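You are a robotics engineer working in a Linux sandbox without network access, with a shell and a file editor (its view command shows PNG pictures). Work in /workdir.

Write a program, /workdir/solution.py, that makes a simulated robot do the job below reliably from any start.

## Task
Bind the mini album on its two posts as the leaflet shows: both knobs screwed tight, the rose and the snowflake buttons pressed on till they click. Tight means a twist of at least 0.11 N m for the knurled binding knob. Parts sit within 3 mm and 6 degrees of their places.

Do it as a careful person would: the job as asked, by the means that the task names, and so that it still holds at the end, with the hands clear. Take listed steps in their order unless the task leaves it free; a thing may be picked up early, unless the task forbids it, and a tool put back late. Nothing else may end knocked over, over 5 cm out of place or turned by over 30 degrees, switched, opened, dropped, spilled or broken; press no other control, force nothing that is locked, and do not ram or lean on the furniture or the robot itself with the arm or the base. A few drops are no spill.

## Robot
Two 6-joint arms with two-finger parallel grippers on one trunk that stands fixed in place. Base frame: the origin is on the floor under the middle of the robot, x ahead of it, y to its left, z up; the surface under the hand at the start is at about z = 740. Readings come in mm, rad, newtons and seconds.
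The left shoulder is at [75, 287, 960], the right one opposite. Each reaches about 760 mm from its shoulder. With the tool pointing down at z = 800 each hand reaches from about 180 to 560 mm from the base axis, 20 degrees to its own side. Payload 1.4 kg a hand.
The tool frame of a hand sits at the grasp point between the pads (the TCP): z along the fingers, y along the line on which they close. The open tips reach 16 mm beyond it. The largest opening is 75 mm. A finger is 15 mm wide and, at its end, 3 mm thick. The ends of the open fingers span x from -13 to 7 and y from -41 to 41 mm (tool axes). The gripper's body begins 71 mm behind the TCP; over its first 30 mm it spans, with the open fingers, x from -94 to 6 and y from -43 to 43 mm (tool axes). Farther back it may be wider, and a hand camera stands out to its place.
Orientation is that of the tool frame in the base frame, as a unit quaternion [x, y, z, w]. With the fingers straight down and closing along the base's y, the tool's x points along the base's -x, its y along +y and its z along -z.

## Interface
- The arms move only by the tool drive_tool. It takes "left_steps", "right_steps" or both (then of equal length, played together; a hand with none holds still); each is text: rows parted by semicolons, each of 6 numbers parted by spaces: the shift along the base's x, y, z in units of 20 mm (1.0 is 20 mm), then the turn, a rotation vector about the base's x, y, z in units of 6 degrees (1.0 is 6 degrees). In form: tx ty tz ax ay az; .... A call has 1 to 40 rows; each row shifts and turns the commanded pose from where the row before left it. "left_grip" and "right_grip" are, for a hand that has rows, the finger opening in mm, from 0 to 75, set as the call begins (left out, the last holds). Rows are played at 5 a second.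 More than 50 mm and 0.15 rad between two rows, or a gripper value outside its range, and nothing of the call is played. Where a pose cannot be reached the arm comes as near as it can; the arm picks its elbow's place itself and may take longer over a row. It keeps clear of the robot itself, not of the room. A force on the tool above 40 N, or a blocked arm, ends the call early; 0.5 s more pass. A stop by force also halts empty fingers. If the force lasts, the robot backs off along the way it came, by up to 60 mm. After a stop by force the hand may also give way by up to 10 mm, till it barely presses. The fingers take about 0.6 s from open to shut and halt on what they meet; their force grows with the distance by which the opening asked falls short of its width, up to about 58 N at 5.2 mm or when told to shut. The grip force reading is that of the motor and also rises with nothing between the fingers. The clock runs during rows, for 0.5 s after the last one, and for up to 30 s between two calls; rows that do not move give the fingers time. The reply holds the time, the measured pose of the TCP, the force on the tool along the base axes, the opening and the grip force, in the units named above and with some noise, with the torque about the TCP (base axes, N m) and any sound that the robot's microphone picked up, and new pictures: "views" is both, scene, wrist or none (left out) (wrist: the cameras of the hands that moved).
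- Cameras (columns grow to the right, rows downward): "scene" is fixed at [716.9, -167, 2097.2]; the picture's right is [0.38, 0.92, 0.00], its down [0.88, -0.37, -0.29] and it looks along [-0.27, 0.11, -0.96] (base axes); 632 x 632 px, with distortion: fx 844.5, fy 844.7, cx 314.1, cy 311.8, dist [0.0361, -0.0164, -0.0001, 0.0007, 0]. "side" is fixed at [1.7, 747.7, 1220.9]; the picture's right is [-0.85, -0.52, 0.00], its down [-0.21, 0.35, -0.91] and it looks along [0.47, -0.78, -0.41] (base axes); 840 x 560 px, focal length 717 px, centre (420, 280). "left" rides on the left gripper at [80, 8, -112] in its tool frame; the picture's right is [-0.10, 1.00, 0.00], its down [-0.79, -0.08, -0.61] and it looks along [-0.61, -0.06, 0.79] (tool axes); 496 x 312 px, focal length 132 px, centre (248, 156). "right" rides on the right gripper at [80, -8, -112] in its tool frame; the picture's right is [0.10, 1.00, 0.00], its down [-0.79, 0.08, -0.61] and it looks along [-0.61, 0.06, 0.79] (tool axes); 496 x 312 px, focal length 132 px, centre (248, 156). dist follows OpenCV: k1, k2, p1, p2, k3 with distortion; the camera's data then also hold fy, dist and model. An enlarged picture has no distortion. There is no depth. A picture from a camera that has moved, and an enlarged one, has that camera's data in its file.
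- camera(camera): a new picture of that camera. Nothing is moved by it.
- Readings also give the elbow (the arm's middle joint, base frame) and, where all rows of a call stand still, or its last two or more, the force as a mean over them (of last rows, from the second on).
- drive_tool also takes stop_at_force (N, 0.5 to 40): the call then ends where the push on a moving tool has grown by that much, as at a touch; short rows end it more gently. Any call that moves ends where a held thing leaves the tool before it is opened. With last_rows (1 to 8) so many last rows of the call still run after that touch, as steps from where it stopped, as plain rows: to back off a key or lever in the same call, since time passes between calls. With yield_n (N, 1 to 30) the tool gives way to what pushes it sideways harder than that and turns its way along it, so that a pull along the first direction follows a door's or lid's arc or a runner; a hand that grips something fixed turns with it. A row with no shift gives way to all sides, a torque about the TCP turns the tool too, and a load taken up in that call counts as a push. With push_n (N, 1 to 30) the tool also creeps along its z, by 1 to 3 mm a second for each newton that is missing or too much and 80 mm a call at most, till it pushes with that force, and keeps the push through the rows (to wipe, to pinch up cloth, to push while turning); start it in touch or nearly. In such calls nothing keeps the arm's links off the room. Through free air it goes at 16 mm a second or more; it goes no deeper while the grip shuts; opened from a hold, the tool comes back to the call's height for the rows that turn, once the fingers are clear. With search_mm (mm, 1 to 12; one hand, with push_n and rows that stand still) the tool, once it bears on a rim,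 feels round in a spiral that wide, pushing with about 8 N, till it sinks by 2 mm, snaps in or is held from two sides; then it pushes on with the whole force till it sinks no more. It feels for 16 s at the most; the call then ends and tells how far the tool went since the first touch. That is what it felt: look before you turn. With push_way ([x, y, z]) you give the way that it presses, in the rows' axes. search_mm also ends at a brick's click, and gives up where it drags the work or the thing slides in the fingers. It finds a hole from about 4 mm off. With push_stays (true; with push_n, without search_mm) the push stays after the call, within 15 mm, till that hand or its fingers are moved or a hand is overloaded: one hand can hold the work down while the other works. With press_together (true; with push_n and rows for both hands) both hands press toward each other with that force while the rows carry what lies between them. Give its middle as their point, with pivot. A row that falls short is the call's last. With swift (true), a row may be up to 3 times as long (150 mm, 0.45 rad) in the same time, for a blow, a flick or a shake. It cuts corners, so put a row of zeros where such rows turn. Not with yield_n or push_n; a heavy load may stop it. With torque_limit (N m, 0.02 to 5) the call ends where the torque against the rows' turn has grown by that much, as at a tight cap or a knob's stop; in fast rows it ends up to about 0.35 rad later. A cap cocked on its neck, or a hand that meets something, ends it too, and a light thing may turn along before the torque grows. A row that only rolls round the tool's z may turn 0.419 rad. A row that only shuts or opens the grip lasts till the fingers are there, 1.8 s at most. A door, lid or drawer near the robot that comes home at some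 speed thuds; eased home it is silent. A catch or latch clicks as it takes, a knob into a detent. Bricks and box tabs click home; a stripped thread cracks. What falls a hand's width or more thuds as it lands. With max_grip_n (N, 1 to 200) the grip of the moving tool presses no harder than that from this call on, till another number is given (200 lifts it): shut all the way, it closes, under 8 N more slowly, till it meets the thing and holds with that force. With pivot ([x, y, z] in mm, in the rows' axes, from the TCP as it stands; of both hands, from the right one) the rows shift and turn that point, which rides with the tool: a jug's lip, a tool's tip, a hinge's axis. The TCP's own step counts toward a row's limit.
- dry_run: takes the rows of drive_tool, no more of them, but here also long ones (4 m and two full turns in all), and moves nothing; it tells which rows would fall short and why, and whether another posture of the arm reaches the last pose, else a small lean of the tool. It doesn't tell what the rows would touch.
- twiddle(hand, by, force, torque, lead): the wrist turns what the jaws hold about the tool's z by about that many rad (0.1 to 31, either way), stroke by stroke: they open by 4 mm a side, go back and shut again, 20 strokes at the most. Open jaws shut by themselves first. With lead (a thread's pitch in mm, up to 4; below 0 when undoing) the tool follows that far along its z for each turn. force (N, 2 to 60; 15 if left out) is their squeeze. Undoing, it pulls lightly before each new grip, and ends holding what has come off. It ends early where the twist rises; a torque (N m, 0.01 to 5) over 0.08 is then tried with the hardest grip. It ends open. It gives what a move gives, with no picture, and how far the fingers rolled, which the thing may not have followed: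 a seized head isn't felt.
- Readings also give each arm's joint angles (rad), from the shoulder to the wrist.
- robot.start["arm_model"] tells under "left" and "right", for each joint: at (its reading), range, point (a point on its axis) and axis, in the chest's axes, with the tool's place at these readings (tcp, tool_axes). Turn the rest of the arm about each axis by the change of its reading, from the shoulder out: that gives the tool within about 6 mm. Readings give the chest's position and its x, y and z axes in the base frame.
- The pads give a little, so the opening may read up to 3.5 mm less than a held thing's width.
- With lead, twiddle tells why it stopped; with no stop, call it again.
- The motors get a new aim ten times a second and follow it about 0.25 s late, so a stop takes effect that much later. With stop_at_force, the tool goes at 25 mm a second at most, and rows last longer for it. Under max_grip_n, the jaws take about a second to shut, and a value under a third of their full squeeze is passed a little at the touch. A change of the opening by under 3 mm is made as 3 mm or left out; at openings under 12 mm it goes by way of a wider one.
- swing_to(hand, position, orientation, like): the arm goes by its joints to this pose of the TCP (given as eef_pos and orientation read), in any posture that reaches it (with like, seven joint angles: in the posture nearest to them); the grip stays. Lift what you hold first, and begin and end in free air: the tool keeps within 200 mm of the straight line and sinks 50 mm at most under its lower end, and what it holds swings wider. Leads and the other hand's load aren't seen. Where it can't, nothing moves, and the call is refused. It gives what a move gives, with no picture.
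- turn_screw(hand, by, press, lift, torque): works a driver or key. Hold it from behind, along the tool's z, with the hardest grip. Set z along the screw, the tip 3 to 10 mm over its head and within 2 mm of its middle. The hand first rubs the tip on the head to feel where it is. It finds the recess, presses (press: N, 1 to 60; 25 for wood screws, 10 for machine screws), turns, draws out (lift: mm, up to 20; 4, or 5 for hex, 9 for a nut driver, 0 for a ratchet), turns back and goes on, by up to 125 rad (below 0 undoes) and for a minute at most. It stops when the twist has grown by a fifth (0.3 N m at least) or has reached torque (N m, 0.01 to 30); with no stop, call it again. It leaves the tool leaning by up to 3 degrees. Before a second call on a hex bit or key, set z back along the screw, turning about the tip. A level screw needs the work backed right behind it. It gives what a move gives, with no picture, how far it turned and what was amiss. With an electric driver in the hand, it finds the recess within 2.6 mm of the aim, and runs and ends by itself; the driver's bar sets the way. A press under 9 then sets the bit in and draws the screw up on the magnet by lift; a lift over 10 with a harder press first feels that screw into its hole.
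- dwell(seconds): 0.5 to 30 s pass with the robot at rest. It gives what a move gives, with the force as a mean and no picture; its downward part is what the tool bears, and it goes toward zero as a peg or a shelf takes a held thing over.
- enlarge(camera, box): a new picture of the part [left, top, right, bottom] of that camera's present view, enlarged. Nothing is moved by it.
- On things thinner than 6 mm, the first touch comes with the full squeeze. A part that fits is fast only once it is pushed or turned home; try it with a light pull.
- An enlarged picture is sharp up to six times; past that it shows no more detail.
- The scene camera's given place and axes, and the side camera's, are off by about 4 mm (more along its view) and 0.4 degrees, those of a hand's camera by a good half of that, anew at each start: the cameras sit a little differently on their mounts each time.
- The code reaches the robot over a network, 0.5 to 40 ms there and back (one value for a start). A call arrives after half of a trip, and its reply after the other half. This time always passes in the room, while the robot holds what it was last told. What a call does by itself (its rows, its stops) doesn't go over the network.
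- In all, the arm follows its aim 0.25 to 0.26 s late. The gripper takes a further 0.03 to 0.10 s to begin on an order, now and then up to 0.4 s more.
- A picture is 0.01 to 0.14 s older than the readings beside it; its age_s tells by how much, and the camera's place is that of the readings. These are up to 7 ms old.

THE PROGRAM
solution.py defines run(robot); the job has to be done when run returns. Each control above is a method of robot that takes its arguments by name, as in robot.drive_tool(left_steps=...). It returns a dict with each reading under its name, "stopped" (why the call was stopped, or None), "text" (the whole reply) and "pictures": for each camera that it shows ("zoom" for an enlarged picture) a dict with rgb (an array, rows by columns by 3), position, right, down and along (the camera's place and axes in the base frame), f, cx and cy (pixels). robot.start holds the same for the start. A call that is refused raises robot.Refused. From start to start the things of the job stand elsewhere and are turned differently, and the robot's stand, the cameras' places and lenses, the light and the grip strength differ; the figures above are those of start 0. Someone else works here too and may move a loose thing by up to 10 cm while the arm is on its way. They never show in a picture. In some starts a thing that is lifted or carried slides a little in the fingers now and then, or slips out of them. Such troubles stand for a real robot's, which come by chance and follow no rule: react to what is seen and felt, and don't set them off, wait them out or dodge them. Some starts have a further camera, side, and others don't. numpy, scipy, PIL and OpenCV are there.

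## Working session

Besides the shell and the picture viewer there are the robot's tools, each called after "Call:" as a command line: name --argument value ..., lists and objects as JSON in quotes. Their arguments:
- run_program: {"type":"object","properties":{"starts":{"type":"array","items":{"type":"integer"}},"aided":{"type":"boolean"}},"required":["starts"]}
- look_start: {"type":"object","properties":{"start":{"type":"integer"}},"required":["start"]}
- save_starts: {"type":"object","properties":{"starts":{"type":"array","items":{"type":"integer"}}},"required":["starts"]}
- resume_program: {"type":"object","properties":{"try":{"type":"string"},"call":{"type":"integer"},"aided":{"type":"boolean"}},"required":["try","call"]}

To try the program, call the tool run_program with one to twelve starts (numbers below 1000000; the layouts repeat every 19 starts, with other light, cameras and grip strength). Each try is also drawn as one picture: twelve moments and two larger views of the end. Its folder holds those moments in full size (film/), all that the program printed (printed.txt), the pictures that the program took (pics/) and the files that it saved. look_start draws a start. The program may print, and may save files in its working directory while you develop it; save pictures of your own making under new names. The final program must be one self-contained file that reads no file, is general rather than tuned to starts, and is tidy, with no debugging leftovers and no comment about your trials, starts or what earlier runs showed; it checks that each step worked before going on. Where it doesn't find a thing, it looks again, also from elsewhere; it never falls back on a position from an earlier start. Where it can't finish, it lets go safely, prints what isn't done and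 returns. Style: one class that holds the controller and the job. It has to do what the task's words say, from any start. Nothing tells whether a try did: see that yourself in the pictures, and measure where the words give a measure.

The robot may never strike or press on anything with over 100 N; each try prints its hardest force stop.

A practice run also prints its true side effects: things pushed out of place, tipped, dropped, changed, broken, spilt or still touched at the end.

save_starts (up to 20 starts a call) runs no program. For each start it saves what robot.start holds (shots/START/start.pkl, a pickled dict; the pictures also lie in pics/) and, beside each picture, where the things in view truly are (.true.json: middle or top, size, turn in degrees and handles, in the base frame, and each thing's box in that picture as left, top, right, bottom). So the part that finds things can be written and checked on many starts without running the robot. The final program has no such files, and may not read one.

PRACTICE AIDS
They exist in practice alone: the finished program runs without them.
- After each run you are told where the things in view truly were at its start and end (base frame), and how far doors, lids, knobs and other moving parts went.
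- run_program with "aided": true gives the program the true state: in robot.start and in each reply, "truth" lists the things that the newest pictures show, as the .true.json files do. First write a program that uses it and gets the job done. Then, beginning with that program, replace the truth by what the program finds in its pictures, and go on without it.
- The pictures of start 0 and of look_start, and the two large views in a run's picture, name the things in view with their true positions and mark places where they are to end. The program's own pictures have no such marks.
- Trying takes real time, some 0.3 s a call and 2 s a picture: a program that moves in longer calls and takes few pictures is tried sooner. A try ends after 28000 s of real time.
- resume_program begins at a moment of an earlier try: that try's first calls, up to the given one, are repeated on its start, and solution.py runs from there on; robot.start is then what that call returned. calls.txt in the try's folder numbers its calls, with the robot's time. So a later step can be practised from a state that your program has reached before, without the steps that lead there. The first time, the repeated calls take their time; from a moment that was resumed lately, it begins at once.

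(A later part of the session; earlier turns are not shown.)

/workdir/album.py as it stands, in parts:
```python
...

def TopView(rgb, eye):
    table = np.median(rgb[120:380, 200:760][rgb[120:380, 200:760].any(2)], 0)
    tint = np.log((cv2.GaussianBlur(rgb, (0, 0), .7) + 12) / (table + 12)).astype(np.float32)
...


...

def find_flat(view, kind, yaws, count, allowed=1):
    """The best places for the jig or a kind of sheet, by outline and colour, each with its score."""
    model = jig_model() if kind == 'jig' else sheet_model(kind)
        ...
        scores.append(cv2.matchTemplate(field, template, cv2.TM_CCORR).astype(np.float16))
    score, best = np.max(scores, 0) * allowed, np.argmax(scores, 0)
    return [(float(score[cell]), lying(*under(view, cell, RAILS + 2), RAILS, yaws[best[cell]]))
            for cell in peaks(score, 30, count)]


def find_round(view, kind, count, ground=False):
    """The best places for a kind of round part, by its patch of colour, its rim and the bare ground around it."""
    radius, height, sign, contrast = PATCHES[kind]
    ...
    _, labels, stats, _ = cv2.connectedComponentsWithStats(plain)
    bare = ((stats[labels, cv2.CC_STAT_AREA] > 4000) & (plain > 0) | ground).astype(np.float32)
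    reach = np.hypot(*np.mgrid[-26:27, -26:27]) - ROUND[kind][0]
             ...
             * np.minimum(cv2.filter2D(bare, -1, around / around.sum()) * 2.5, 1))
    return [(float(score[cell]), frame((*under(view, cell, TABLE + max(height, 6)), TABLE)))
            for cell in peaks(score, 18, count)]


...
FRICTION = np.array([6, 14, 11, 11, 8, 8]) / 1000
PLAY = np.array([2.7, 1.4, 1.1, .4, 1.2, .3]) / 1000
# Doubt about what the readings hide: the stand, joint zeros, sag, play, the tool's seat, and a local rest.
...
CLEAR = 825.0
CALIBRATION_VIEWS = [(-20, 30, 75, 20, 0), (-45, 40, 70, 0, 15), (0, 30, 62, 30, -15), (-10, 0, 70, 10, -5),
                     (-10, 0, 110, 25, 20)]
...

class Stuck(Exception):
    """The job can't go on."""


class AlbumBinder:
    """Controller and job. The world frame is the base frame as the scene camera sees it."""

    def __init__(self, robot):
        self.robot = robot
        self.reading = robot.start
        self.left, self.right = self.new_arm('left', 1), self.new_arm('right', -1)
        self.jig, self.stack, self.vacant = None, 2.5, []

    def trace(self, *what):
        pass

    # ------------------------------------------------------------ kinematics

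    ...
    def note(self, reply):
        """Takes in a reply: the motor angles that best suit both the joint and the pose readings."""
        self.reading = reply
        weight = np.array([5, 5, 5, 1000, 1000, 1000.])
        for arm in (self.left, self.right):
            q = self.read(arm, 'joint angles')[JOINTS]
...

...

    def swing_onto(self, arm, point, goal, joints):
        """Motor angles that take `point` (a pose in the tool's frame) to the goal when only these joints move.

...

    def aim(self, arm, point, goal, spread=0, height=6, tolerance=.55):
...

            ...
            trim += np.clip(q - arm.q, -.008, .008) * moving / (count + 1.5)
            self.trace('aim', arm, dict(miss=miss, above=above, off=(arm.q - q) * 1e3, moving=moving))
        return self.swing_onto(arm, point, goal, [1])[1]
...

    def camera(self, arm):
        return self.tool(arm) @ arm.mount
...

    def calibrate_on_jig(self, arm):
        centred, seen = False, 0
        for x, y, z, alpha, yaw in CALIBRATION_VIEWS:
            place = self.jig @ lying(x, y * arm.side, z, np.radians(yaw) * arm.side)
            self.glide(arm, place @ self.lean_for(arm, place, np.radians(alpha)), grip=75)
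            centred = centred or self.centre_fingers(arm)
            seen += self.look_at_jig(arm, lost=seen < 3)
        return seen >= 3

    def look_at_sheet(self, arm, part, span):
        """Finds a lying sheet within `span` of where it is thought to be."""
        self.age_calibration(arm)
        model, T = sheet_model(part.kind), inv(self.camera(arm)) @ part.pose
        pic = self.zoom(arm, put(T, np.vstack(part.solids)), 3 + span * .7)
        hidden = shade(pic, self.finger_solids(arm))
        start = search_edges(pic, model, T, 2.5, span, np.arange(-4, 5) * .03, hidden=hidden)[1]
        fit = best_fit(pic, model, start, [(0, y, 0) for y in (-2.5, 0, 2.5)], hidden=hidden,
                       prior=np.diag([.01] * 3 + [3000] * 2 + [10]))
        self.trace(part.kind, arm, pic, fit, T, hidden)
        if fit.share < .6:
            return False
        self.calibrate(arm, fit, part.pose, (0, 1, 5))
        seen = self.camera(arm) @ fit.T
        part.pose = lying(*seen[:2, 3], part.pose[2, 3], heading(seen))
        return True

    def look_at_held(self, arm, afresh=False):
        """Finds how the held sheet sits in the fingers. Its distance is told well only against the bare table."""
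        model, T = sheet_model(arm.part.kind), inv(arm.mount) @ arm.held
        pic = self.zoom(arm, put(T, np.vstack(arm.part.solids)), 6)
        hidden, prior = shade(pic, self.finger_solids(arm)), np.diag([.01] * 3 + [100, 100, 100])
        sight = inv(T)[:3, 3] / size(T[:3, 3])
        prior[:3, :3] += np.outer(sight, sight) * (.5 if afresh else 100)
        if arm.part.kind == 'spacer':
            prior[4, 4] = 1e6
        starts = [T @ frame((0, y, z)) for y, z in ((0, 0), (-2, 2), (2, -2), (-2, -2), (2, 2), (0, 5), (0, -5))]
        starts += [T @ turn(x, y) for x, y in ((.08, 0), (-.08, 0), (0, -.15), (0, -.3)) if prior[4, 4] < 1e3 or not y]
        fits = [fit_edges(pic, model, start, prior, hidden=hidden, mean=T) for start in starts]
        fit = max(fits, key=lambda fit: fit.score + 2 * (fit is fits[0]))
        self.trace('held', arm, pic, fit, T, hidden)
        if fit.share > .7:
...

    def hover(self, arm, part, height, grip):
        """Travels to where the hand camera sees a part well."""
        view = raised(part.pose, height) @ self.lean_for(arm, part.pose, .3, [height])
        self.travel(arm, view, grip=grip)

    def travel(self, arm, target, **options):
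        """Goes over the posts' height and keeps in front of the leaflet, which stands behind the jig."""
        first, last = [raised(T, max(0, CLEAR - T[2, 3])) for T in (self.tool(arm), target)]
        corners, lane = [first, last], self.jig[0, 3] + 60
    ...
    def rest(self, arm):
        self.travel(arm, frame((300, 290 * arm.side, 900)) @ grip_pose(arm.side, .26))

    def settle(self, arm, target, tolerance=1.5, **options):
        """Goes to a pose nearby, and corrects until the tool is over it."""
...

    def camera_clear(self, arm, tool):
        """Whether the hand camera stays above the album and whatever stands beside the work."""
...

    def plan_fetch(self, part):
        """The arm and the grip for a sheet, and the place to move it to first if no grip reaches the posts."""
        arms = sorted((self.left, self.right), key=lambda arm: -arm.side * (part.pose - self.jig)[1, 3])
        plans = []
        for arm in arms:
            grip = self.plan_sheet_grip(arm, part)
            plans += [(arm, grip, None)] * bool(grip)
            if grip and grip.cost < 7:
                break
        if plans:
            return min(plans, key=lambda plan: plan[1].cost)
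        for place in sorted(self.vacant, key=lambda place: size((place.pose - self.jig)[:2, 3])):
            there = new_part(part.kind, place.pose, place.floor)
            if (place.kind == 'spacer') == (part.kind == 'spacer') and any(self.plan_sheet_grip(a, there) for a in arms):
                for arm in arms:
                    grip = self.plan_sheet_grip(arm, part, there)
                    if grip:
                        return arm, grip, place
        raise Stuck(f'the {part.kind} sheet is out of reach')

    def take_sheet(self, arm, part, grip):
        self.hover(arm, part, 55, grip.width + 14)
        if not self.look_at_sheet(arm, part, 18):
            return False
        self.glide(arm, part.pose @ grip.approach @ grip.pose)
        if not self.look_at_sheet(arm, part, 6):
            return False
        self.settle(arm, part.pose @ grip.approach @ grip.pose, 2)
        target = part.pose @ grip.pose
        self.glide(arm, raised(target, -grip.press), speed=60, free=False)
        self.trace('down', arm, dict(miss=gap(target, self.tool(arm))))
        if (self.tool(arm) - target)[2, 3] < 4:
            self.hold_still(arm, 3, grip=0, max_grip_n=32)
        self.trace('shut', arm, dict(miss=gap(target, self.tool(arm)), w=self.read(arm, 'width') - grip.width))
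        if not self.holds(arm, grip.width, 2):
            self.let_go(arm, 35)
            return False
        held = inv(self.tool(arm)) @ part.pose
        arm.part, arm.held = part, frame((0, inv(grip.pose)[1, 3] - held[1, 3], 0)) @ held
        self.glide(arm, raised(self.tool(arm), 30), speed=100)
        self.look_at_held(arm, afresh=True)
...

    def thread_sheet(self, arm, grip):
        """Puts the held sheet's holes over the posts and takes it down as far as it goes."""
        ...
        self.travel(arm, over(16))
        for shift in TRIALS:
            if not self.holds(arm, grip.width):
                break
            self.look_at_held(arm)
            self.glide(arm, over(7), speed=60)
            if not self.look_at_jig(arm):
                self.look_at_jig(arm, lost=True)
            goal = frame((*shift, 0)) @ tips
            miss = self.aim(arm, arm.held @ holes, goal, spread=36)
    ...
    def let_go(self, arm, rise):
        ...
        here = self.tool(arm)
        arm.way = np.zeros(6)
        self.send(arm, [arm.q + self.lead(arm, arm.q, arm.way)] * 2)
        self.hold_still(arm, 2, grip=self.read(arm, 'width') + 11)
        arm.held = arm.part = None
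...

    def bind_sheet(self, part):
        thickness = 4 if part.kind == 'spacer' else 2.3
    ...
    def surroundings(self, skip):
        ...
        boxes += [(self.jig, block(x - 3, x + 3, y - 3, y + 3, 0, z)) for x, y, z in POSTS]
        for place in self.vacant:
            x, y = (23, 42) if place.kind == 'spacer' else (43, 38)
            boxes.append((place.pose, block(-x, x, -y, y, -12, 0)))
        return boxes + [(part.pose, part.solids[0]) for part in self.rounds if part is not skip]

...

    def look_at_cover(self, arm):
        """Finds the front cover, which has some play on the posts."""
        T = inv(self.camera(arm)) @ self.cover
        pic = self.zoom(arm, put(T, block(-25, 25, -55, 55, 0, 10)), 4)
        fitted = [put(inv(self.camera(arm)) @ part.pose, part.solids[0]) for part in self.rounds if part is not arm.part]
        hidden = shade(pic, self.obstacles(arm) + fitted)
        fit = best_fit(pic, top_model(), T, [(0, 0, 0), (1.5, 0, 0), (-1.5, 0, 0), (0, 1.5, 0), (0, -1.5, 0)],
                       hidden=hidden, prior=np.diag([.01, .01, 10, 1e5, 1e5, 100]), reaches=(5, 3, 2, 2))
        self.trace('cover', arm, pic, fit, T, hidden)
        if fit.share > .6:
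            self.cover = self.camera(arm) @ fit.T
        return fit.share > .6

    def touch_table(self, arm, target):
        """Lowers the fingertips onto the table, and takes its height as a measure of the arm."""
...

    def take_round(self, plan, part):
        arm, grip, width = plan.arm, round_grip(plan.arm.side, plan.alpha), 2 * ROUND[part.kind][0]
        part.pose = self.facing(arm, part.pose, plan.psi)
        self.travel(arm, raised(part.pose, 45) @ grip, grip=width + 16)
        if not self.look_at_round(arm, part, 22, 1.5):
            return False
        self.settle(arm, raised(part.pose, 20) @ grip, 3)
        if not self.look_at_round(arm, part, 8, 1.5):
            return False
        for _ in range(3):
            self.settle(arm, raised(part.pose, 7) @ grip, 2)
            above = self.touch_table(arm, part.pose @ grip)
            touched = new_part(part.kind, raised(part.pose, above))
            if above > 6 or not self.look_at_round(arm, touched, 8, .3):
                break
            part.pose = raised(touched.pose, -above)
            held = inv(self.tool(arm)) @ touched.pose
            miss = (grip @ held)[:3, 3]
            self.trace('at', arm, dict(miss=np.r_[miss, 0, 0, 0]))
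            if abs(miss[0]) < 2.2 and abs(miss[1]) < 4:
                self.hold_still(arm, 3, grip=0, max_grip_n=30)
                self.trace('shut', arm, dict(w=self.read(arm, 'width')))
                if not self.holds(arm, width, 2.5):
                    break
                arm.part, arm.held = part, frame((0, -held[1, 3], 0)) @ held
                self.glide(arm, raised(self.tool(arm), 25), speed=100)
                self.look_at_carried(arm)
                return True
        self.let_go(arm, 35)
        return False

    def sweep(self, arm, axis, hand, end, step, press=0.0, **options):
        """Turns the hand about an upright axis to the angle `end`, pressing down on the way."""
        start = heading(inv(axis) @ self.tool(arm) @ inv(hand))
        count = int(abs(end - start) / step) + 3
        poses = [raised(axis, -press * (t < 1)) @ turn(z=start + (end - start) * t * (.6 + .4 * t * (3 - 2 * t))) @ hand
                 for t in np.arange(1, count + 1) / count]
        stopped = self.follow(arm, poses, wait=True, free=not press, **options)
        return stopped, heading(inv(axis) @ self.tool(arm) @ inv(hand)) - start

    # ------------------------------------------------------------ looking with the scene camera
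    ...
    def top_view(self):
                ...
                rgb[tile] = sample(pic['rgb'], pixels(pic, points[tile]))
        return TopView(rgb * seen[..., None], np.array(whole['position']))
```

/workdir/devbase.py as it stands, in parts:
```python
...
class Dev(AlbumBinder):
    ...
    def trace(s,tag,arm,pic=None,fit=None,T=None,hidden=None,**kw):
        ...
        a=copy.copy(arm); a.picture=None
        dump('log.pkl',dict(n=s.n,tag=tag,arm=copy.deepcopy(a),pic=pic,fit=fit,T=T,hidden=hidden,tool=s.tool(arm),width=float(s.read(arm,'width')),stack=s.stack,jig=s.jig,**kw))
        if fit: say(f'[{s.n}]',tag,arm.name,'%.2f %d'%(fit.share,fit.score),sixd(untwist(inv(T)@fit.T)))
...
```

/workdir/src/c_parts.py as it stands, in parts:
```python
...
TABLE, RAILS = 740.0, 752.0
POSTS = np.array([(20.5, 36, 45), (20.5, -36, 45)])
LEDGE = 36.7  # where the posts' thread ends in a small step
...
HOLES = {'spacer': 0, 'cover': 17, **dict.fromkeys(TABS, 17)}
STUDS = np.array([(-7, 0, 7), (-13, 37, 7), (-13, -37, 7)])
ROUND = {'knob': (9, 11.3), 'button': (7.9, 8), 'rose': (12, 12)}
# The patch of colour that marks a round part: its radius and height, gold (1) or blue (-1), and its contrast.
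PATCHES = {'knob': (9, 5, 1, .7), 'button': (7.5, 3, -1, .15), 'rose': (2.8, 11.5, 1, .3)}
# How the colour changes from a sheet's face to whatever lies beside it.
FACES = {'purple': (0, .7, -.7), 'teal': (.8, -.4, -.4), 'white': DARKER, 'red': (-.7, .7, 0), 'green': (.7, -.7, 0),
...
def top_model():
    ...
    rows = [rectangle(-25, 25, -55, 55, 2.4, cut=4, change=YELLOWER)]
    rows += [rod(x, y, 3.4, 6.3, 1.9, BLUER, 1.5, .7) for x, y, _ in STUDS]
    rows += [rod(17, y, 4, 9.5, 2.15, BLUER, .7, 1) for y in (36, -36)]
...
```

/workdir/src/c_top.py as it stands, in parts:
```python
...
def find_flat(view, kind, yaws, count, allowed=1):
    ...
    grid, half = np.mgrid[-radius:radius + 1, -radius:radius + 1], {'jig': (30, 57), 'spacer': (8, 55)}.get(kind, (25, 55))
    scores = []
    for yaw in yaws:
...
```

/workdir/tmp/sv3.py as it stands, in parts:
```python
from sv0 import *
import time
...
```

```bash
cd /workdir && cp -r src tmp/src_ctx5 && python - <<'E'
def sub(p,*pairs):
    s=open(p).read()
    for a,b in pairs:
        assert s.count(a)==1,(p,a,s.count(a))
        s=s.replace(a,b)
    open(p,'w').write(s)
def between(p,a,b,new):
    s=open(p).read(); i=s.index(a); j=s.index(b,i) if b else len(s)
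    open(p,'w').write(s[:i]+new+s[j:])

# ---- parts, constants
sub('src/c_parts.py',
 ("POSTS = np.array(","SHEETS = ['purple', 'spacer', 'teal', 'spacer', 'white', 'spacer', 'red', 'spacer', 'green', 'spacer', 'cover']\nPOSTS = np.array("),
 ("STUDS = np.array([(-7, 0, 7), (-13, 37, 7), (-13, -37, 7)])\n",
  "COVER = frame((3.5, 0, 33.8))  # the front cover's place in the jig's frame\n"
  "# The round parts in their order, each with the tip of its post or stud in the front cover's frame.\n"
  "SEATS = [('knob', (17, 36, 11.2)), ('knob', (17, -36, 11.2)),\n         ('rose', (-7, 0, 7)), ('button', (-13, 37, 7)), ('button', (-13, -37, 7))]\n"),
 ("for x, y, _ in STUDS]","for _, (x, y, _) in SEATS[2:]]"))
sub('src/c_top.py',("def TopView(rgb, eye):\n",'def new_view(rgb, eye):\n    """A top view, with its edges and its colours against the table\'s."""\n'),
 ("def find_flat(view, kind, yaws, count, allowed=1):","def find_flat(view, kind, yaws, count):"),
 ("np.max(scores, 0) * allowed,","np.max(scores, 0),"),
 ("def find_round(view, kind, count, ground=False):","def find_round(view, kind, count):"),
 (" & (plain > 0) | ground)"," & (plain > 0))"),
 ('The best places for the jig or a kind of sheet, by outline and colour, each with its score.','Up to `count` places of the jig or of a kind of sheet, told by outline and colour.'),
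 ('The best places for a kind of round part, by its','Up to `count` places of a kind of round part, told by its'),
 ("""    return [(float(score[cell]), lying(*under(view, cell, RAILS + 2), RAILS, yaws[best[cell]]))
            for cell in peaks(score, 30, count)]""","""    return [lying(*under(view, cell, RAILS + 2), RAILS, yaws[best[cell]])
            for cell in peaks(score, 30, count) if score[cell] > least]"""),
 ("def find_flat(view, kind, yaws, count):","def find_flat(view, kind, yaws, count, least):"),
 ("def find_round(view, kind, count):","def find_round(view, kind, count, least):"),
 ("""    return [(float(score[cell]), frame((*under(view, cell, TABLE + max(height, 6)), TABLE)))
            for cell in peaks(score, 18, count)]""","""    return [frame((*under(view, cell, TABLE + max(height, 6)), TABLE))
            for cell in peaks(score, 18, count) if score[cell] > least]"""))
sub('src/c_ugrips.py',
 ("PLAY = np","STIFFNESS = np.array([80, 80, 80, 10, 10, 10]) * 1000  # N mm a radian\nPLAY = np"),
 ("CALIBRATION_VIEWS =","# Places out of the scene camera's way for the left hand, as x, y, z and heading; the right one's are mirrored.\nASIDE = [(150, 490, 980, .9), (230, 250, 1020, 0), (40, 500, 1000, 1.3)]\nCALIBRATION_VIEWS ="),
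 ('''class Stuck(Exception):
    """The job can't go on."""
''','''class Stuck(Exception):
    """The job can't go on."""


class Lost(Exception):
    """A part isn't where it was thought to be."""
'''))

# ---- arm
sub('src/d_arm.py',
 ("        self.jig, self.stack, self.vacant = None, 2.5, []\n",
  "        self.jig, self.stack, self.snaps = None, 2.5, 0\n"
  "        self.todo = SHEETS + [kind for kind, _ in SEATS]\n"
  "        self.loose, self.fitted, self.racks = [], [], []\n"),
 ("        self.reading = reply\n","        self.reading = reply\n        self.snaps += any(sound in str(reply.get('heard')) for sound in ('snap', 'click'))\n"),
 ("    def swing_onto(",'''    def unload(self, arm):
        """Commands the arm to where it is, so that it presses on nothing."""
        arm.way = np.zeros(6)
        self.send(arm, [arm.q + self.lead(arm, arm.q, arm.way)] * 2)

    def swing_onto('''),
 ("    def camera(self, arm):",'''    def twice(self, look, *what):
        """A picture taken while a joint still slips misleads, so a look that fails is repeated at rest."""
        if look(*what):
            return True
        self.note(self.robot.dwell(seconds=.5))
        return look(*what)

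    def camera(self, arm):'''))

# ---- sheets
p='src/e_sheets.py'
between(p,"    def calibrate_on_jig(","    def look_at_held(",'''    def calibrate_on_jig(self, arm):
        centred, seen = False, 0
        for x, y, z, alpha, yaw in CALIBRATION_VIEWS * 2:
            place = self.jig @ lying(x, y * arm.side, z, np.radians(yaw) * arm.side)
            self.glide(arm, place @ self.lean_for(arm, place, np.radians(alpha)), grip=75)
            centred = centred or self.centre_fingers(arm)
            seen += self.twice(self.look_at_jig, arm, seen < 3)
            if seen == len(CALIBRATION_VIEWS):
                break
        self.rest(arm)
        if seen < 3:
            raise Stuck(f'the {arm.name} hand camera does not find the jig')

    def look_at_sheet(self, arm, part, span):
        """Finds a sheet within `span` of where it is thought to be: on a rack, on the table or aslant."""
        self.age_calibration(arm)
        model, T = sheet_model(part.kind), inv(self.camera(arm)) @ part.pose
        pic = self.zoom(arm, put(T, np.vstack(part.solids)), 3 + span * .7)
        hidden, fits = shade(pic, self.finger_solids(arm)), []
        for z, x, y in SLANTS if span > 10 else SLANTS[:1]:
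            start = search_edges(pic, model, T @ frame((0, 0, z)) @ turn(x, y), 2.5, span, np.arange(-4, 5) * .03,
                                 hidden=hidden)[1]
            fits.append(best_fit(pic, model, start, [(0, y, 0) for y in (-2.5, 0, 2.5)], hidden=hidden,
                                 prior=np.diag([.01] * 3 + [1000] * 2 + [10])))
            if fits[-1].share > .85:
                break
        fit = max(fits, key=lambda fit: fit.score)
        self.trace(part.kind, arm, pic, fit, T, hidden)
        if fit.share < .6:
            return False
        seen = self.camera(arm) @ fit.T
        level = TABLE if seen[2, 3] < (TABLE + RAILS) / 2 else RAILS
        if abs(seen[2, 3] - level) < 5 and tilt(seen) < .04 and (part.floor < RAILS or level == TABLE):
            self.calibrate(arm, fit, frame((0, 0, level)), (0, 1, 5))
            seen = self.camera(arm) @ fit.T
            part.pose, part.floor = lying(*seen[:2, 3], level, heading(seen)), min(part.floor, level)
        else:
            part.pose, part.floor = seen, seen[2, 3]
        return True

''')
sub('src/c_parts.py',("# How the colour changes","# How a sheet may lie other than thought: higher by so much, and tilted about its x and its y.\nSLANTS = [(0, 0, 0), (-12, 0, 0), (7, 0, 0), (-5, .11, 0), (-5, -.11, 0), (-5, 0, .22), (-5, 0, -.22), (3, 0, .14), (3, 0, -.14)]\n# How the colour changes"))
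between(p,"    def plan_fetch(","    def thread_sheet(",'''    def plan_fetch(self, part):
        """The arm and the grip for a sheet, and the place to move it to first if no grip reaches the posts."""
        arms = sorted((self.left, self.right), key=lambda arm: -arm.side * (part.pose - self.jig)[1, 3])
        plans = []
        for arm in arms:
            grip = self.plan_sheet_grip(arm, part)
            plans += [(arm, grip, None)] * bool(grip)
            if grip and grip.cost < 7:
                break
        if plans:
            return min(plans, key=lambda plan: plan[1].cost)
        for place in self.vacant_places(part):
            if any(self.plan_sheet_grip(arm, place) for arm in arms):
                for arm in arms:
                    grip = self.plan_sheet_grip(arm, part, place)
                    if grip:
                        return arm, grip, place
        raise Stuck(f'the {part.kind} sheet is out of reach')

    def vacant_places(self, part):
        """The empty places on the racks that suit a sheet, with those nearest to the jig first."""
        places = [new_part(part.kind, place.pose, place.floor) for place in self.racks
                  if (place.kind == 'spacer') == (part.kind == 'spacer')
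                  and all(size((place.pose - other.pose)[:2, 3]) > 35 for other in self.loose if other is not part)]
        return sorted(places, key=lambda place: size((place.pose - self.jig)[:2, 3]))

    def take_sheet(self, arm, part, grip):
        """Picks a sheet up; False if it lies otherwise than the grip was planned for, or the grip went wrong."""
        planned = part.pose
        self.hover(arm, part, 55, grip.width + 14)
        if not self.twice(self.look_at_sheet, arm, part, 20):
            raise Lost
        if abs((part.pose - planned)[2, 3]) > 2 or abs(tilt(part.pose) - tilt(planned)) > .04:
            return False
        self.glide(arm, part.pose @ grip.approach @ grip.pose)
        if not self.twice(self.look_at_sheet, arm, part, 6):
            raise Lost
        self.settle(arm, part.pose @ grip.approach @ grip.pose, 2)
        target = part.pose @ grip.pose
        self.glide(arm, raised(target, -grip.press), speed=60, free=False)
        self.trace('down', arm, dict(miss=gap(target, self.tool(arm))))
        if (self.tool(arm) - target)[2, 3] < 4:
            self.hold_still(arm, 3, grip=0, max_grip_n=32)
        self.trace('shut', arm, dict(miss=gap(target, self.tool(arm)), w=self.read(arm, 'width') - grip.width))
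        if not self.holds(arm, grip.width, 2):
            self.let_go(arm, 35)
            return False
        held = inv(self.tool(arm)) @ part.pose
        arm.part, arm.held = part, frame((0, inv(grip.pose)[1, 3] - held[1, 3], 0)) @ held
        self.glide(arm, raised(self.tool(arm), 30), speed=100)
        self.check_hold(arm, grip.width)
        self.look_at_held(arm, afresh=True)
        return True

    def set_down(self, arm, place):
        """Puts what the hand holds down at a place."""
        part = arm.part
        self.travel(arm, raised(place.pose, 20) @ inv(arm.held))
        self.glide(arm, raised(place.pose, -1) @ inv(arm.held), speed=60, free=False)
        self.let_go(arm, 35)
        part.pose, part.floor = place.pose, place.floor

''')
sub(p,("""        for shift in TRIALS:
            if not self.holds(arm, grip.width):
                break
            self.look_at_held(arm)
            self.glide(arm, over(7), speed=60)
            if not self.look_at_jig(arm):
                self.look_at_jig(arm, lost=True)
""","""        for shift in TRIALS:
            self.check_hold(arm, grip.width)
            self.look_at_held(arm)
            self.glide(arm, over(7), speed=60)
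            if not self.twice(self.look_at_jig, arm):
                self.look_at_jig(arm, lost=True)
"""),
 ("""        arm.way = np.zeros(6)
        self.send(arm, [arm.q + self.lead(arm, arm.q, arm.way)] * 2)
        self.hold_still(arm, 2, grip=self.read""","""        self.unload(arm)
        self.hold_still(arm, 2, grip=self.read"""),
 ("    def camera_clear(",'''    def check_hold(self, arm, width):
        if not self.holds(arm, width):
            raise Lost

    def camera_clear('''),
 ("        self.travel(arm, frame((300, 290 * arm.side, 900)) @ grip_pose(arm.side, .26))",
  "        target = frame((300, 290 * arm.side, 900)) @ grip_pose(arm.side, .26)\n        if size((target - self.tool(arm))[:3, 3]) > 40:\n            self.travel(arm, target, speed=300)"),
 ("    def hover(self, arm, part, height, grip):\n        \"\"\"Travels to where the hand camera sees a part well.\"\"\"\n        view = raised(part.pose, height) @ self.lean_for(arm, part.pose, .3, [height])\n",
  "    def hover(self, arm, part, height, grip):\n        \"\"\"Travels to where the hand camera sees a part well.\"\"\"\n        place = lying(*part.pose[:3, 3], heading(part.pose))\n        view = raised(place, height) @ self.lean_for(arm, place, .3, [height])\n"),
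 ("        first, last = [raised(T, max(0, CLEAR","        self.rest(self.right if arm is self.left else self.left, arm)\n        first, last = [raised(T, max(0, CLEAR"))
sub(p,("        self.rest(self.right if arm is self.left else self.left, arm)\n",""))
between(p,"    def bind_sheet(",None,'''    def bind_sheet(self, kind):
        """One attempt at putting the next sheet of this kind onto the posts."""
        part = max(self.located(kind), key=lambda part: part.pose[0, 3])
        arm, grip, place = self.plan_fetch(part)
        self.trace('plan', arm, dict(leans=np.degrees(grip.leans), cost=grip.cost, bends=grip.bends, relay=bool(place)))
        self.make_way(arm)
        if not self.take_sheet(arm, part, grip):
            return False
        if place or not self.thread_sheet(arm, grip):
            self.check_hold(arm, grip.width)
            self.set_down(arm, place or part)
            return False
        self.let_go(arm, max(10, self.jig[2, 3] + 62 - self.tool(arm)[2, 3]))
        thickness = 4 if kind == 'spacer' else 2.3
        if not self.press_down(arm, thickness):
            raise Stuck(f'the {kind} sheet hangs on the posts')
        self.stack += thickness
        self.loose = [other for other in self.loose if other is not part]
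        self.trace('seated', arm, part)
        return True
''')
sub(p,("    def settle(",'''    def make_way(self, arm):
        """Takes the other hand out of this one's way."""
        self.rest(self.right if arm is self.left else self.left)

    def settle('''))

# ---- round parts
p='src/f_round.py'
sub(p,("for place in self.vacant:","for place in self.racks:"),
 ("[(part.pose, part.solids[0]) for part in self.rounds if part is not skip]","[(part.pose, part.solids[0]) for part in self.loose + self.fitted if part is not skip]"))
between(p,"    def look_at_cover(","    def touch_table(",'''    def look_at_cover(self, arm):
        """Where the front cover is seen, as it has some play on the posts."""
        to_camera = inv(self.camera(arm))
        T = to_camera @ self.jig @ COVER
        pic = self.zoom(arm, put(T, block(-25, 25, -55, 55, 0, 10)), 4)
        hidden = shade(pic, self.obstacles(arm) + [put(to_camera @ part.pose, part.solids[0]) for part in self.fitted])
        fit = best_fit(pic, top_model(), T, [(0, 0, 0), (1.5, 0, 0), (-1.5, 0, 0), (0, 1.5, 0), (0, -1.5, 0)],
                       hidden=hidden, prior=np.diag([.01, .01, 3, 1e5, 1e5, 100]), reaches=(5, 3, 2, 2))
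        self.trace('cover', arm, pic, fit, T, hidden)
        return self.camera(arm) @ (fit.T if fit.share > .6 else T)

''')
between(p,"    def take_round(","    def sweep(",'''    def take_round(self, plan, part):
        """Picks a round part up with the fingertips level with its foot."""
        arm, grip, width = plan.arm, round_grip(plan.arm.side, plan.alpha), 2 * ROUND[part.kind][0]
        part.pose = self.facing(arm, part.pose, plan.psi)
        self.travel(arm, raised(part.pose, 45) @ grip, grip=width + 16)
        if not self.twice(self.look_at_round, arm, part, 22, 1.5):
            raise Lost
        self.settle(arm, raised(part.pose, 20) @ grip, 3)
        if not self.twice(self.look_at_round, arm, part, 8, 1.5):
            raise Lost
        for _ in range(3):
            self.settle(arm, raised(part.pose, 7) @ grip, 2)
            above = self.touch_table(arm, part.pose @ grip)
            touched = new_part(part.kind, raised(part.pose, above))
            if above > 6 or not self.twice(self.look_at_round, arm, touched, 8, .3):
                break
            part.pose = raised(touched.pose, -above)
            held = inv(self.tool(arm)) @ touched.pose
            miss = (grip @ held)[:3, 3]
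            self.trace('at', arm, dict(miss=np.r_[miss, 0, 0, 0]))
            if abs(miss[0]) < 2.2 and abs(miss[1]) < 4:
                self.hold_still(arm, 3, grip=0, max_grip_n=30)
                self.trace('shut', arm, dict(w=self.read(arm, 'width')))
                if not self.holds(arm, width, 2.5):
                    break
                arm.part, arm.held = part, frame((0, -held[1, 3], 0)) @ held
                self.glide(arm, raised(self.tool(arm), 25), speed=100)
                self.check_hold(arm, width)
                self.look_at_carried(arm)
                return True
        self.let_go(arm, 35)
        return False

    def put_on(self, plan, seat):
        """Sets the held part onto its post or stud, and gives the pose of that tip; None if it won't go on."""
        arm, width = plan.arm, 2 * ROUND[plan.arm.part.kind][0]
        tip = lying(*put(self.jig @ COVER, seat), heading(plan.end))
        self.travel(arm, raised(tip, 16) @ inv(arm.held))
        self.check_hold(arm, width)
        if not self.twice(self.look_at_jig, arm):
            self.look_at_jig(arm, lost=True)
        for shift in TRIALS[:13]:
            self.glide(arm, raised(tip, 7) @ inv(arm.held), speed=60)
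            self.check_hold(arm, width)
            self.look_at_carried(arm)
            tip = lying(*put(self.look_at_cover(arm), seat), heading(plan.end))
            goal = frame((*shift, 0)) @ tip
            miss = self.aim(arm, arm.held, goal)
            z = self.dip(arm, arm.held, goal, 7)
            self.trace('dip', arm, dict(miss=miss, at=(self.tool(arm) @ arm.held - goal)[:2, 3], z=z))
            if z < -2 and self.holds(arm, width):
                return tip
        self.glide(arm, raised(tip, 16) @ inv(arm.held), speed=60)
        return None

''')
s=open(p).read()
s+='''
    def stroke_ends(self, arm, axis, hand):
        """How far the hand can turn about the axis, clockwise and back."""
        ends = []
        for sign in (-1, 1):
            angles = sign * np.radians([60, 50, 40, 30, 20])
            ends.append(next((a for a in angles if self.elbow(arm, axis @ turn(z=a) @ hand) > .85), angles[-1]))
        return ends

    def screw_tight(self, plan, tip):
        """Turns the knob down stroke by stroke, until the torque has stopped two strokes in a row."""
        arm, hand, axis = plan.arm, round_grip(plan.arm.side, plan.alpha), raised(tip, -4.5)
        end, start = self.stroke_ends(arm, axis, hand)
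        turns, stops, misses = -self.sweep(arm, axis, hand, end, .125, 4)[1] / (2 * np.pi), 0, 0
        self.unload(arm)
        arm.part = arm.held = None
        while turns < 10 and stops < 2 and misses < 2:
            self.sweep(arm, axis, hand, start, .25, grip=32, swift=True)
            force = dict(max_grip_n=200, torque_limit=TIGHT) if turns > 5.2 else dict(max_grip_n=20)
            stopped, angle = self.sweep(arm, axis, hand, end, .125, 3, grip=0, **force)
            held = self.holds(arm, 2 * ROUND['knob'][0], 3)
            self.trace('stroke', arm, dict(turns=turns, angle=np.degrees(angle), w=self.read(arm, 'width'), stop=bool(stopped),
                                           at=(self.tool(arm) @ inv(hand) - axis)[:3, 3]))
            stops = stops + 1 if held and 'torque' in str(stopped) else 0
            misses = 0 if held else misses + 1
            turns -= angle / (2 * np.pi) * held
        self.let_go(arm, 40)
        if misses:
            raise Lost
        if stops < 2:
            raise Stuck('a knob does not get tight')
        return True

    def press_home(self, plan, tip, snaps):
        """Presses the held part straight down, harder and harder, until a snap beyond so many is heard."""
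        arm = plan.arm
        for _ in range(3):
            arm.way = np.zeros(6)
            slack, (T, J, _) = arm.q + self.lead(arm, arm.q, arm.way), self.true_tool(arm, arm.q, arm.play)
            give = (J[:3] - skew(T[:3, :3] @ arm.held[:3, 3]) @ J[3:])[2] / STIFFNESS
            for force in (7, 12, 17, 22):
                stopped = self.send(arm, [slack - give * (force - less) for less in (3, 1.5, 0, 0, 0)])
                self.trace('press', arm, dict(f=force, F=self.read(arm, 'force'), snaps=self.snaps - snaps,
                                              at=(self.tool(arm) @ arm.held - tip)[:3, 3]))
                if stopped or self.snaps > snaps and force > 7:
                    break
            self.send(arm, [slack - give * force / 2, slack, slack])
            if self.snaps > snaps:
                self.let_go(arm, 40)
                return True
            if (self.tool(arm) @ arm.held - tip)[2, 3] > -2 or not self.holds(arm, 2 * ROUND[arm.part.kind][0]):
                break
            pose = self.tool(arm) @ arm.held
            self.hold_still(arm, 2, grip=self.read(arm, 'width') + 8)
            self.glide(arm, raised(self.tool(arm), 3), speed=40, free=False)
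            self.hold_still(arm, 3, grip=0, max_grip_n=45)
            arm.held = inv(self.tool(arm)) @ pose
        self.glide(arm, raised(self.tool(arm), 20), speed=60)
        return False

    def fit_round(self, kind, seat):
        """One attempt at fitting a knob, the rose or a button to its seat."""
        end = self.jig @ COVER @ frame(seat) @ frame((0, 0, 4))
        plan, part = min(((self.plan_carry(part, part.pose, end, 1.15), part) for part in self.located(kind)),
                         key=lambda choice: choice[0].cost)
        spot = None
        if plan.cost > 15:
            spot = self.free_spot(part)
            relay = self.plan_carry(part, part.pose, spot, .8)
            plan, spot = (relay, spot) if relay.cost + 8 < plan.cost else (plan, None)
        if plan.cost == np.inf:
            raise Stuck(f'the {kind} is out of reach')
        arm = plan.arm
        self.trace('plan', arm, dict(leans=np.degrees([plan.alpha, plan.psi]), cost=plan.cost, relay=spot is not None))
        self.make_way(arm)
        if not self.take_round(plan, part):
            return False
        snaps = self.snaps
        tip = self.put_on(plan, seat) if spot is None else None
        if tip is None or not (self.screw_tight(plan, tip) if kind == 'knob' else self.press_home(plan, tip, snaps)):
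            self.check_hold(arm, 2 * ROUND[kind][0])
            self.set_down(arm, part if spot is None else new_part(kind, plan.end))
            return False
        part.pose = self.jig @ COVER @ frame((*seat[:2], 2.4))
        self.loose = [other for other in self.loose if other is not part]
        self.fitted.append(part)
        return True
'''
open(p,'w').write(s)
sub('src/c_parts.py',("# The patch of colour","TIGHT = .22  # N m; twice what the knobs need\n# The patch of colour"))
sub('src/g_scene.py',("return TopView(","return new_view("))
s=open('src/g_scene.py').read()
s+='''
    def survey(self, kinds, yaws):
        """Looks for the jig, and for as many parts of these kinds as are still to be fitted."""
        for attempt, place in enumerate(ASIDE):
            for arm in (self.left, self.right):
                self.stand_aside(arm, place)
            view = self.top_view()
            self.trace('view', self.left, view)
            if self.jig is None:
                self.jig = next(iter(find_flat(view, 'jig', np.radians(np.arange(-12, 13, 1.5)), 1, 1.05)), None)
            for kind in kinds:
                count = self.todo.count(kind)
                if kind in ROUND:
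                    places = find_round(view, kind, count, .3 - .03 * attempt)
                else:
                    places = find_flat(view, kind, yaws, count, 1.12 - .06 * attempt)
                if len(places) > sum(part.kind == kind for part in self.loose):
                    self.loose = [part for part in self.loose if part.kind != kind] + [new_part(kind, T) for T in places]
            kinds = [kind for kind in kinds if sum(part.kind == kind for part in self.loose) < self.todo.count(kind)]
            if self.jig is not None and not kinds:
                break
        if self.jig is None:
            raise Stuck('the jig is not to be seen')
        self.note_floors()

    def note_floors(self):
        """A rack has a bar under the near edge of its first sheet; a sheet that has fallen onto the jig lies on that."""
        sheets = [part for part in self.loose if part.kind not in ROUND]
        for part in sheets:
            nearer = [put(inv(part.pose), other.pose[:3, 3]) for other in sheets if other is not part]
            if distance(part.pose[None, :3, 3], self.jig, block(-50, 50, -80, 80, -20, 60))[0] < 15:
                part.floor = RAILS
            elif part.pose[2, 3] == RAILS and not any(-100 < x < 0 and abs(y) < 30 for x, y, _ in nearer):
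                part.floor = TABLE + 4

    def located(self, kind):
        """The loose parts of a kind; they are looked for if none is known."""
        if not any(part.kind == kind for part in self.loose):
            self.survey([kind], np.radians(np.arange(-90, 90, 3)))
        parts = [part for part in self.loose if part.kind == kind]
        if not parts:
            raise Stuck(f'no {kind} is to be seen')
        return parts

    # ------------------------------------------------------------ the job

    def persist(self, step, kind, *where):
        """Repeats a step until it has worked, and looks for its part again whenever that is lost."""
        for _ in range(10):
            try:
                if step(kind, *where):
                    return self.todo.remove(kind)
            except Lost:
                self.trace('lost', self.left, dict(t=self.reading['t']))
                self.loose = [part for part in self.loose if part.kind != kind]
                for arm in (self.left, self.right):
                    if arm.part:
                        self.let_go(arm, 35)
        raise Stuck(f'the {kind} would not go into place')

    def clear_hands(self):
        """Puts back whatever is still held, and takes both hands away from the work."""
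        for arm in (self.left, self.right):
            if arm.part:
                self.set_down(arm, arm.part)
            if self.jig is not None:
                self.rest(arm)

    def run(self):
        try:
            self.survey(sorted(set(self.todo)), np.radians(np.arange(-30, 31, 3)))
            self.racks = [new_part(part.kind, part.pose, part.floor) for part in self.loose if part.kind not in ROUND]
            for arm in (self.right, self.left):
                self.calibrate_on_jig(arm)
            for kind in SHEETS:
                self.persist(self.bind_sheet, kind)
            for kind, seat in SEATS:
                self.persist(self.fit_round, kind, seat)
        except (Stuck, self.robot.Refused) as trouble:
            print(f'Stopped: {trouble}. Not yet fitted: {", ".join(self.todo)}.')
        self.clear_hands()


def run(robot):
    AlbumBinder(robot).run()
'''
open('src/g_scene.py','w').write(s)
E
cat > build.py <<'E'
import glob,re
s=''.join(open(f).read() for f in sorted(glob.glob('/workdir/src/*.py')))
open('/workdir/album.py','w').write(s)
out=[];depth=0
for l in s.split('\n'):
    if depth or l.strip().startswith('self.trace(') or l.rstrip().endswith('# dev'):
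        depth+=l.count('(')-l.count(')'); continue
    out.append(l)
t='\n'.join(out).replace("    def trace(self, *what):\n        pass\n\n","")
open('/workdir/final.py','w').write(t)
E
python build.py && python -c "import album, final" && python -m pyflakes final.py 2>&1 | head; wc -l final.py
```

```text
python3.13: No module named pyflakes
1471 final.py
```

```bash
cd /workdir && python - <<'E'
def sub(p,*pairs):
    s=open(p).read()
    for a,b in pairs:
        assert s.count(a)==1,(p,a,s.count(a))
        s=s.replace(a,b)
    open(p,'w').write(s)
sub('src/c_top.py',("    scores = []\n","    score, best = np.zeros((2, *likeness.shape), np.float32)\n"),
("        scores.append(cv2.matchTemplate(field, template, cv2.TM_CCORR).astype(np.float16))\n    score, best = np.max(scores, 0), np.argmax(scores, 0)\n",
 "        match = cv2.matchTemplate(field, template, cv2.TM_CCORR)\n        best[match > score], score = yaw, np.maximum(score, match)\n"),
("yaws[best[cell]]","best[cell]"))
sub('src/g_scene.py',("self.trace('view', self.left, view)","self.trace('view', None, view)"))
sub('src/f_round.py',("turns < 10 and","turns < 12 and"))
s=open('devbase.py').read()
s+='''
import time
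class Full(Dev):
    t0=time.time()
    def note(s,reply):
        if reply.get('heard') or (reply['stopped'] and 'torque grew' not in reply['stopped']): say('EVENT t=%.0f'%reply['t'],reply.get('heard'),reply['stopped'])
        return super().note(reply)
    def trace(s,tag,a,pic=None,*r,**kw):
        if tag=='view': s.n+=1; return save(f'd{s.n:03d}_view.jpg',pic.rgb.astype(np.uint8))
        if tag=='seated': return say('seated')
        super().trace(tag,a,pic,*r,**kw)
    def survey(s,*a):
        super().survey(*a); say('SURVEY jig',sixd(untwist(s.jig)),*['%s%s'%(p.kind,np.r_[p.pose[:2,3],np.degrees(heading(p.pose)),p.floor].round().astype(int)) for p in s.loose])
    def persist(s,step,kind,*w):
        say('=====',kind,'t=%.0f wall=%.0f cpu=%.0f calls=%d'%(s.reading['t'],time.time()-s.t0,time.process_time(),s.robot.count))
        keep_state(s,'state%02d.pkl'%(16-len(s.todo))); super().persist(step,kind,*w)
    def clear_hands(s):
        super().clear_hands(); say('===== END todo',s.todo,'t=%.0f wall=%.0f cpu=%.0f'%(s.reading['t'],time.time()-s.t0,time.process_time()))
class Counted:
    def __init__(s,r): s.r=r; s.count=0; s.start=r.start; s.Refused=r.Refused
    def __getattr__(s,k):
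        f=getattr(s.r,k)
        def g(**kw): s.count+=1; return f(**kw)
        return g
'''
s=s.replace("dump('log.pkl',dict(n=s.n,tag=tag,arm=copy.deepcopy(a),pic=pic,","dump('log.pkl',dict(n=s.n,tag=tag,arm=copy.deepcopy(a),pic=pic and dict(pic,rgb=cv2.imencode('.jpg',pic['rgb'],[1,95])[1]),").replace("hidden=hidden,tool=","hidden=None if hidden is None else cv2.imencode('.png',hidden)[1],tool=")
open('devbase.py','w').write(s)
E
python build.py; cat > solution.py <<'E'
import sys; sys.path.insert(0,'/workdir')
from devbase import *
cv2.setNumThreads(1)
def run(robot): guarded(Full(Counted(robot)).run)
E
cp solution.py tmp/full_dev.py
cat > tmp/dry.py <<'E'
# offline smoke test of the survey with stored top views
from sv0 import *
import dev
class R:
    start=dev.load(2); Refused=KeyError
class X(Full):
    def stand_aside(s,*a): pass
    def top_view(s):
        v,cam=top(2); return new_view(v,np.array(cam['position']))
os.chdir('/workdir'); x=X(Counted(R())); x.survey(sorted(set(x.todo)), np.radians(np.arange(-30, 31, 3)))
x.racks=[new_part(part.kind, part.pose, part.floor) for part in x.loose if part.kind not in ROUND]
for k in SHEETS[:3]:
    t=time.time(); a,g,p=x.plan_fetch(x.located(k)[0]); print(k,a.name,g.leans,g.cost,time.time()-t)
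x.loose=[p for p in x.loose if p.kind in ROUND]; x.stack=36.3
for k,seat in SEATS:
    t=time.time(); end=x.jig@COVER@frame(seat)@frame((0,0,4)); print(k,[(round(p.cost,1),p.arm.name) for p in [x.plan_carry(q,q.pose,end,1.15) for q in x.located(k)]],time.time()-t)
E
python tmp/dry.py; cat log.txt; rm -f log.txt d0*_view.jpg; df -h /workdir | tail -1; du -sh runs
```

```text
purple left (np.float64(0.3490658503988659), np.float64(0.0)) 0.05072324193034598 0.02760791778564453
spacer right (np.float64(0.4363323129985824), np.float64(0.20943951023931956)) 3.4420835457385395 0.3396143913269043
teal left (np.float64(0.3490658503988659), np.float64(0.0)) 0.013397467720618048 0.024105310440063477
knob [(np.float64(2.4), 'right'), (np.float64(0.0), 'left')] 9.526967763900757
knob [(np.float64(0.4), 'right'), (np.float64(0.3), 'left')] 5.9534924030303955
rose [(np.float64(0.3), 'left')] 1.3426671028137207
button [(np.float64(1.1), 'right'), (np.float64(2.3), 'right')] 13.041590213775635
button [(np.float64(0.0), 'right'), (np.float64(2.3), 'right')] 6.817438840866089
SURVEY jig [484.46  42.31 752.     0.     0.     0.  ] button[ 451 -247    0  740] button[ 630 -195    0  740] cover[397 211   6 740] green[407 357   3 744] knob[ 370 -262    0  740] knob[335  76   0 740] purple[492 359   3 740] red[578 361   0 740] rose[ 316 -212    0  740] spacer[ 558 -108    3  740] spacer[ 512 -111    6  740] spacer[ 421 -118    3  740] spacer[ 466 -115    3  740] spacer[ 375 -121    6  744] teal[481 223   3 740] white[312 200   9 744]
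/dev/vda        252G  4.8G   77G   6% /
3.3G	runs
```

```bash
cd /workdir && cat > solution.py <<'E'
import sys; sys.path.insert(0,'/workdir')
from devbase import *
cv2.setNumThreads(1)
class X(Full):
    def job(s):
        s.racks=s.vacant; s.loose=[]; s.fitted=[]; s.snaps=0; s.todo=[k for k,_ in SEATS]
        s.survey(sorted(set(s.todo)),None)
        for kind, seat in SEATS: s.persist(s.fit_round, kind, seat)
        s.clear_hands()
def run(robot): guarded(resumed(X,Counted(robot),'/workdir/runs/016_start0/state.pkl').job)
E
```

```text
(no output)
```

Call:
resume_program --try "016_start0" --call 372

```text
start 0: the program ran to its end; ended at 627 s after 2 calls; force stops 0; side effects: none; picture: runs/026_start0/film.png
truly, at the start (base frame, mm): purple album page middle [407.0, 263.0, 755.0], turned -84.0 degrees; spacer strip middle [403.0, -206.0, 754.0], turned -110.0 degrees; teal album page middle [500.0, 128.0, 755.0], turned -89.0 degrees; spacer strip middle [446.0, -223.0, 754.0], turned -113.0 degrees; white album page middle [328.0, 116.0, 755.0], turned -85.0 degrees; spacer strip middle [489.0, -240.0, 754.0], turned -111.0 degrees; red album page middle [493.0, 270.0, 755.0], turned -87.0 degrees; spacer strip middle [532.0, -256.0, 754.0], turned -109.0 degrees; green album page middle [322.0, 256.0, 755.0], turned -83.0 degrees; spacer strip middle [574.0, -273.0, 754.0], turned -112.0 degrees; album front cover middle [417.0, 122.0, 756.0], turned -88.0 degrees; knurled binding knob middle [327.0, -149.0, 747.0], turned -83.0 degrees; knurled binding knob middle [343.0, -311.0, 747.0], turned -51.0 degrees; paper rose middle [405.0, -123.0, 747.0], turned -93.0 degrees; snowflake button middle [616.0, -42.0, 744.0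], turned -57.0 degrees; snowflake button middle [399.0, -69.0, 744.0], turned -17.0 degrees
truly, at the end (base frame, mm): purple album page middle [486.0, -55.0, 758.0], turned -90.0 degrees; spacer strip middle [506.0, -54.0, 784.0], turned -90.0 degrees; teal album page middle [486.0, -55.0, 764.0], turned -90.0 degrees; spacer strip middle [506.0, -54.0, 778.0], turned -90.0 degrees; white album page middle [486.0, -54.0, 771.0], turned -90.0 degrees; spacer strip middle [506.0, -54.0, 772.0], turned -90.0 degrees; red album page middle [486.0, -54.0, 777.0], turned -90.0 degrees; spacer strip middle [506.0, -55.0, 765.0], turned -90.0 degrees; green album page middle [486.0, -55.0, 783.0], turned -90.0 degrees; spacer strip middle [507.0, -55.0, 759.0], turned -90.0 degrees; album front cover middle [490.0, -54.0, 790.0], turned -90.0 degrees; knurled binding knob middle [327.0, -149.0, 747.0], turned -83.0 degrees; knurled binding knob middle [343.0, -311.0, 747.0], turned -51.0 degrees; paper rose middle [405.0, -123.0, 747.0], turned -93.0 degrees; snowflake button middle [616.0, -42.0, 744.0], turned -57.0 degrees; snowflake button middle [399.0, -69.0, 744.0], turned -17.0 degrees
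```

```bash
cd /workdir && cat runs/026_start0/log.txt; ls runs/026_start0
```

```text
Traceback (most recent call last):
  File "/workdir/devbase.py", line 26, in guarded
    try: f()
         ~^^
  File "solution.py", line 7, in job
    s.survey(sorted(set(s.todo)),None)
    ~~~~~~~~^^^^^^^^^^^^^^^^^^^^^^^^^^
  File "/workdir/devbase.py", line 44, in survey
    super().survey(*a); say('SURVEY jig',sixd(untwist(s.jig)),*['%s%s'%(p.kind,np.r_[p.pose[:2,3],np.degrees(heading(p.pose)),p.floor].round().astype(int)) for p in s.loose])
    ~~~~~~~~~~~~~~^^^^
  File "/workdir/album.py", line 1423, in survey
    view = self.top_view()
  File "/workdir/album.py", line 1405, in top_view
    whole = self.robot.start['pictures']['scene']
            ~~~~~~~~~~~~~~~~~~~~~~~~~~~~^^^^^^^^^
KeyError: 'scene'

calls.txt
film
film.png
log.txt
printed.txt
solution.py
```

```bash
cd /workdir && sed -i "s/        whole = self.robot.start\['pictures'\]\['scene'\]/        whole = self.scene/" src/g_scene.py && sed -i "s/^        self.reading = robot.start$/        self.reading, self.scene = robot.start, robot.start['pictures']['scene']/" src/d_arm.py && python build.py && sed -i "s/s.racks=s.vacant;/s.scene=pickle.load(open('\/workdir\/shots\/0\/start.pkl','rb'))['pictures']['scene']; s.racks=s.vacant;/" solution.py && grep -n "self.scene" album.py
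```

```text
537:        self.reading, self.scene = robot.start, robot.start['pictures']['scene']
1405:        whole = self.scene
```

Call:
resume_program --try "016_start0" --call 372

```text
start 0: the program ran to its end; ended at 2522 s after 960 calls; force stops 1, the hardest at 40 N; side effects: none; picture: runs/027_start0/film.png
truly, at the start (base frame, mm): purple album page middle [407.0, 263.0, 755.0], turned -84.0 degrees; spacer strip middle [403.0, -206.0, 754.0], turned -110.0 degrees; teal album page middle [500.0, 128.0, 755.0], turned -89.0 degrees; spacer strip middle [446.0, -223.0, 754.0], turned -113.0 degrees; white album page middle [328.0, 116.0, 755.0], turned -85.0 degrees; spacer strip middle [489.0, -240.0, 754.0], turned -111.0 degrees; red album page middle [493.0, 270.0, 755.0], turned -87.0 degrees; spacer strip middle [532.0, -256.0, 754.0], turned -109.0 degrees; green album page middle [322.0, 256.0, 755.0], turned -83.0 degrees; spacer strip middle [574.0, -273.0, 754.0], turned -112.0 degrees; album front cover middle [417.0, 122.0, 756.0], turned -88.0 degrees; knurled binding knob middle [327.0, -149.0, 747.0], turned -83.0 degrees; knurled binding knob middle [343.0, -311.0, 747.0], turned -51.0 degrees; paper rose middle [405.0, -123.0, 747.0], turned -93.0 degrees; snowflake button middle [616.0, -42.0, 744.0], turned -57.0 degrees; snowflake button middle [399.0, -69.0, 744.0], turned -17.0 degrees
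truly, at the end (base frame, mm): purple album page middle [486.0, -56.0, 758.0], turned -90.0 degrees; spacer strip middle [506.0, -55.0, 784.0], turned -90.0 degrees; teal album page middle [485.0, -55.0, 764.0], turned -90.0 degrees; spacer strip middle [506.0, -55.0, 778.0], turned -90.0 degrees; white album page middle [486.0, -55.0, 771.0], turned -90.0 degrees; spacer strip middle [506.0, -55.0, 772.0], turned -90.0 degrees; red album page middle [485.0, -55.0, 777.0], turned -90.0 degrees; spacer strip middle [506.0, -55.0, 766.0], turned -90.0 degrees; green album page middle [485.0, -56.0, 783.0], turned -90.0 degrees; spacer strip middle [506.0, -56.0, 759.0], turned -90.0 degrees; album front cover middle [489.0, -55.0, 790.0], turned -90.0 degrees; knurled binding knob middle [506.0, -20.0, 796.0], turned -118.0 degrees; knurled binding knob middle [506.0, -92.0, 796.0], turned -75.0 degrees; paper rose middle [482.0, -55.0, 796.0], turned -75.0 degrees; snowflake button middle [566.0, -60.0, 744.0], turned -55.0 degrees; snowflake button middle [476.0, -18.0, 793.0], turned -17.0 degrees
```

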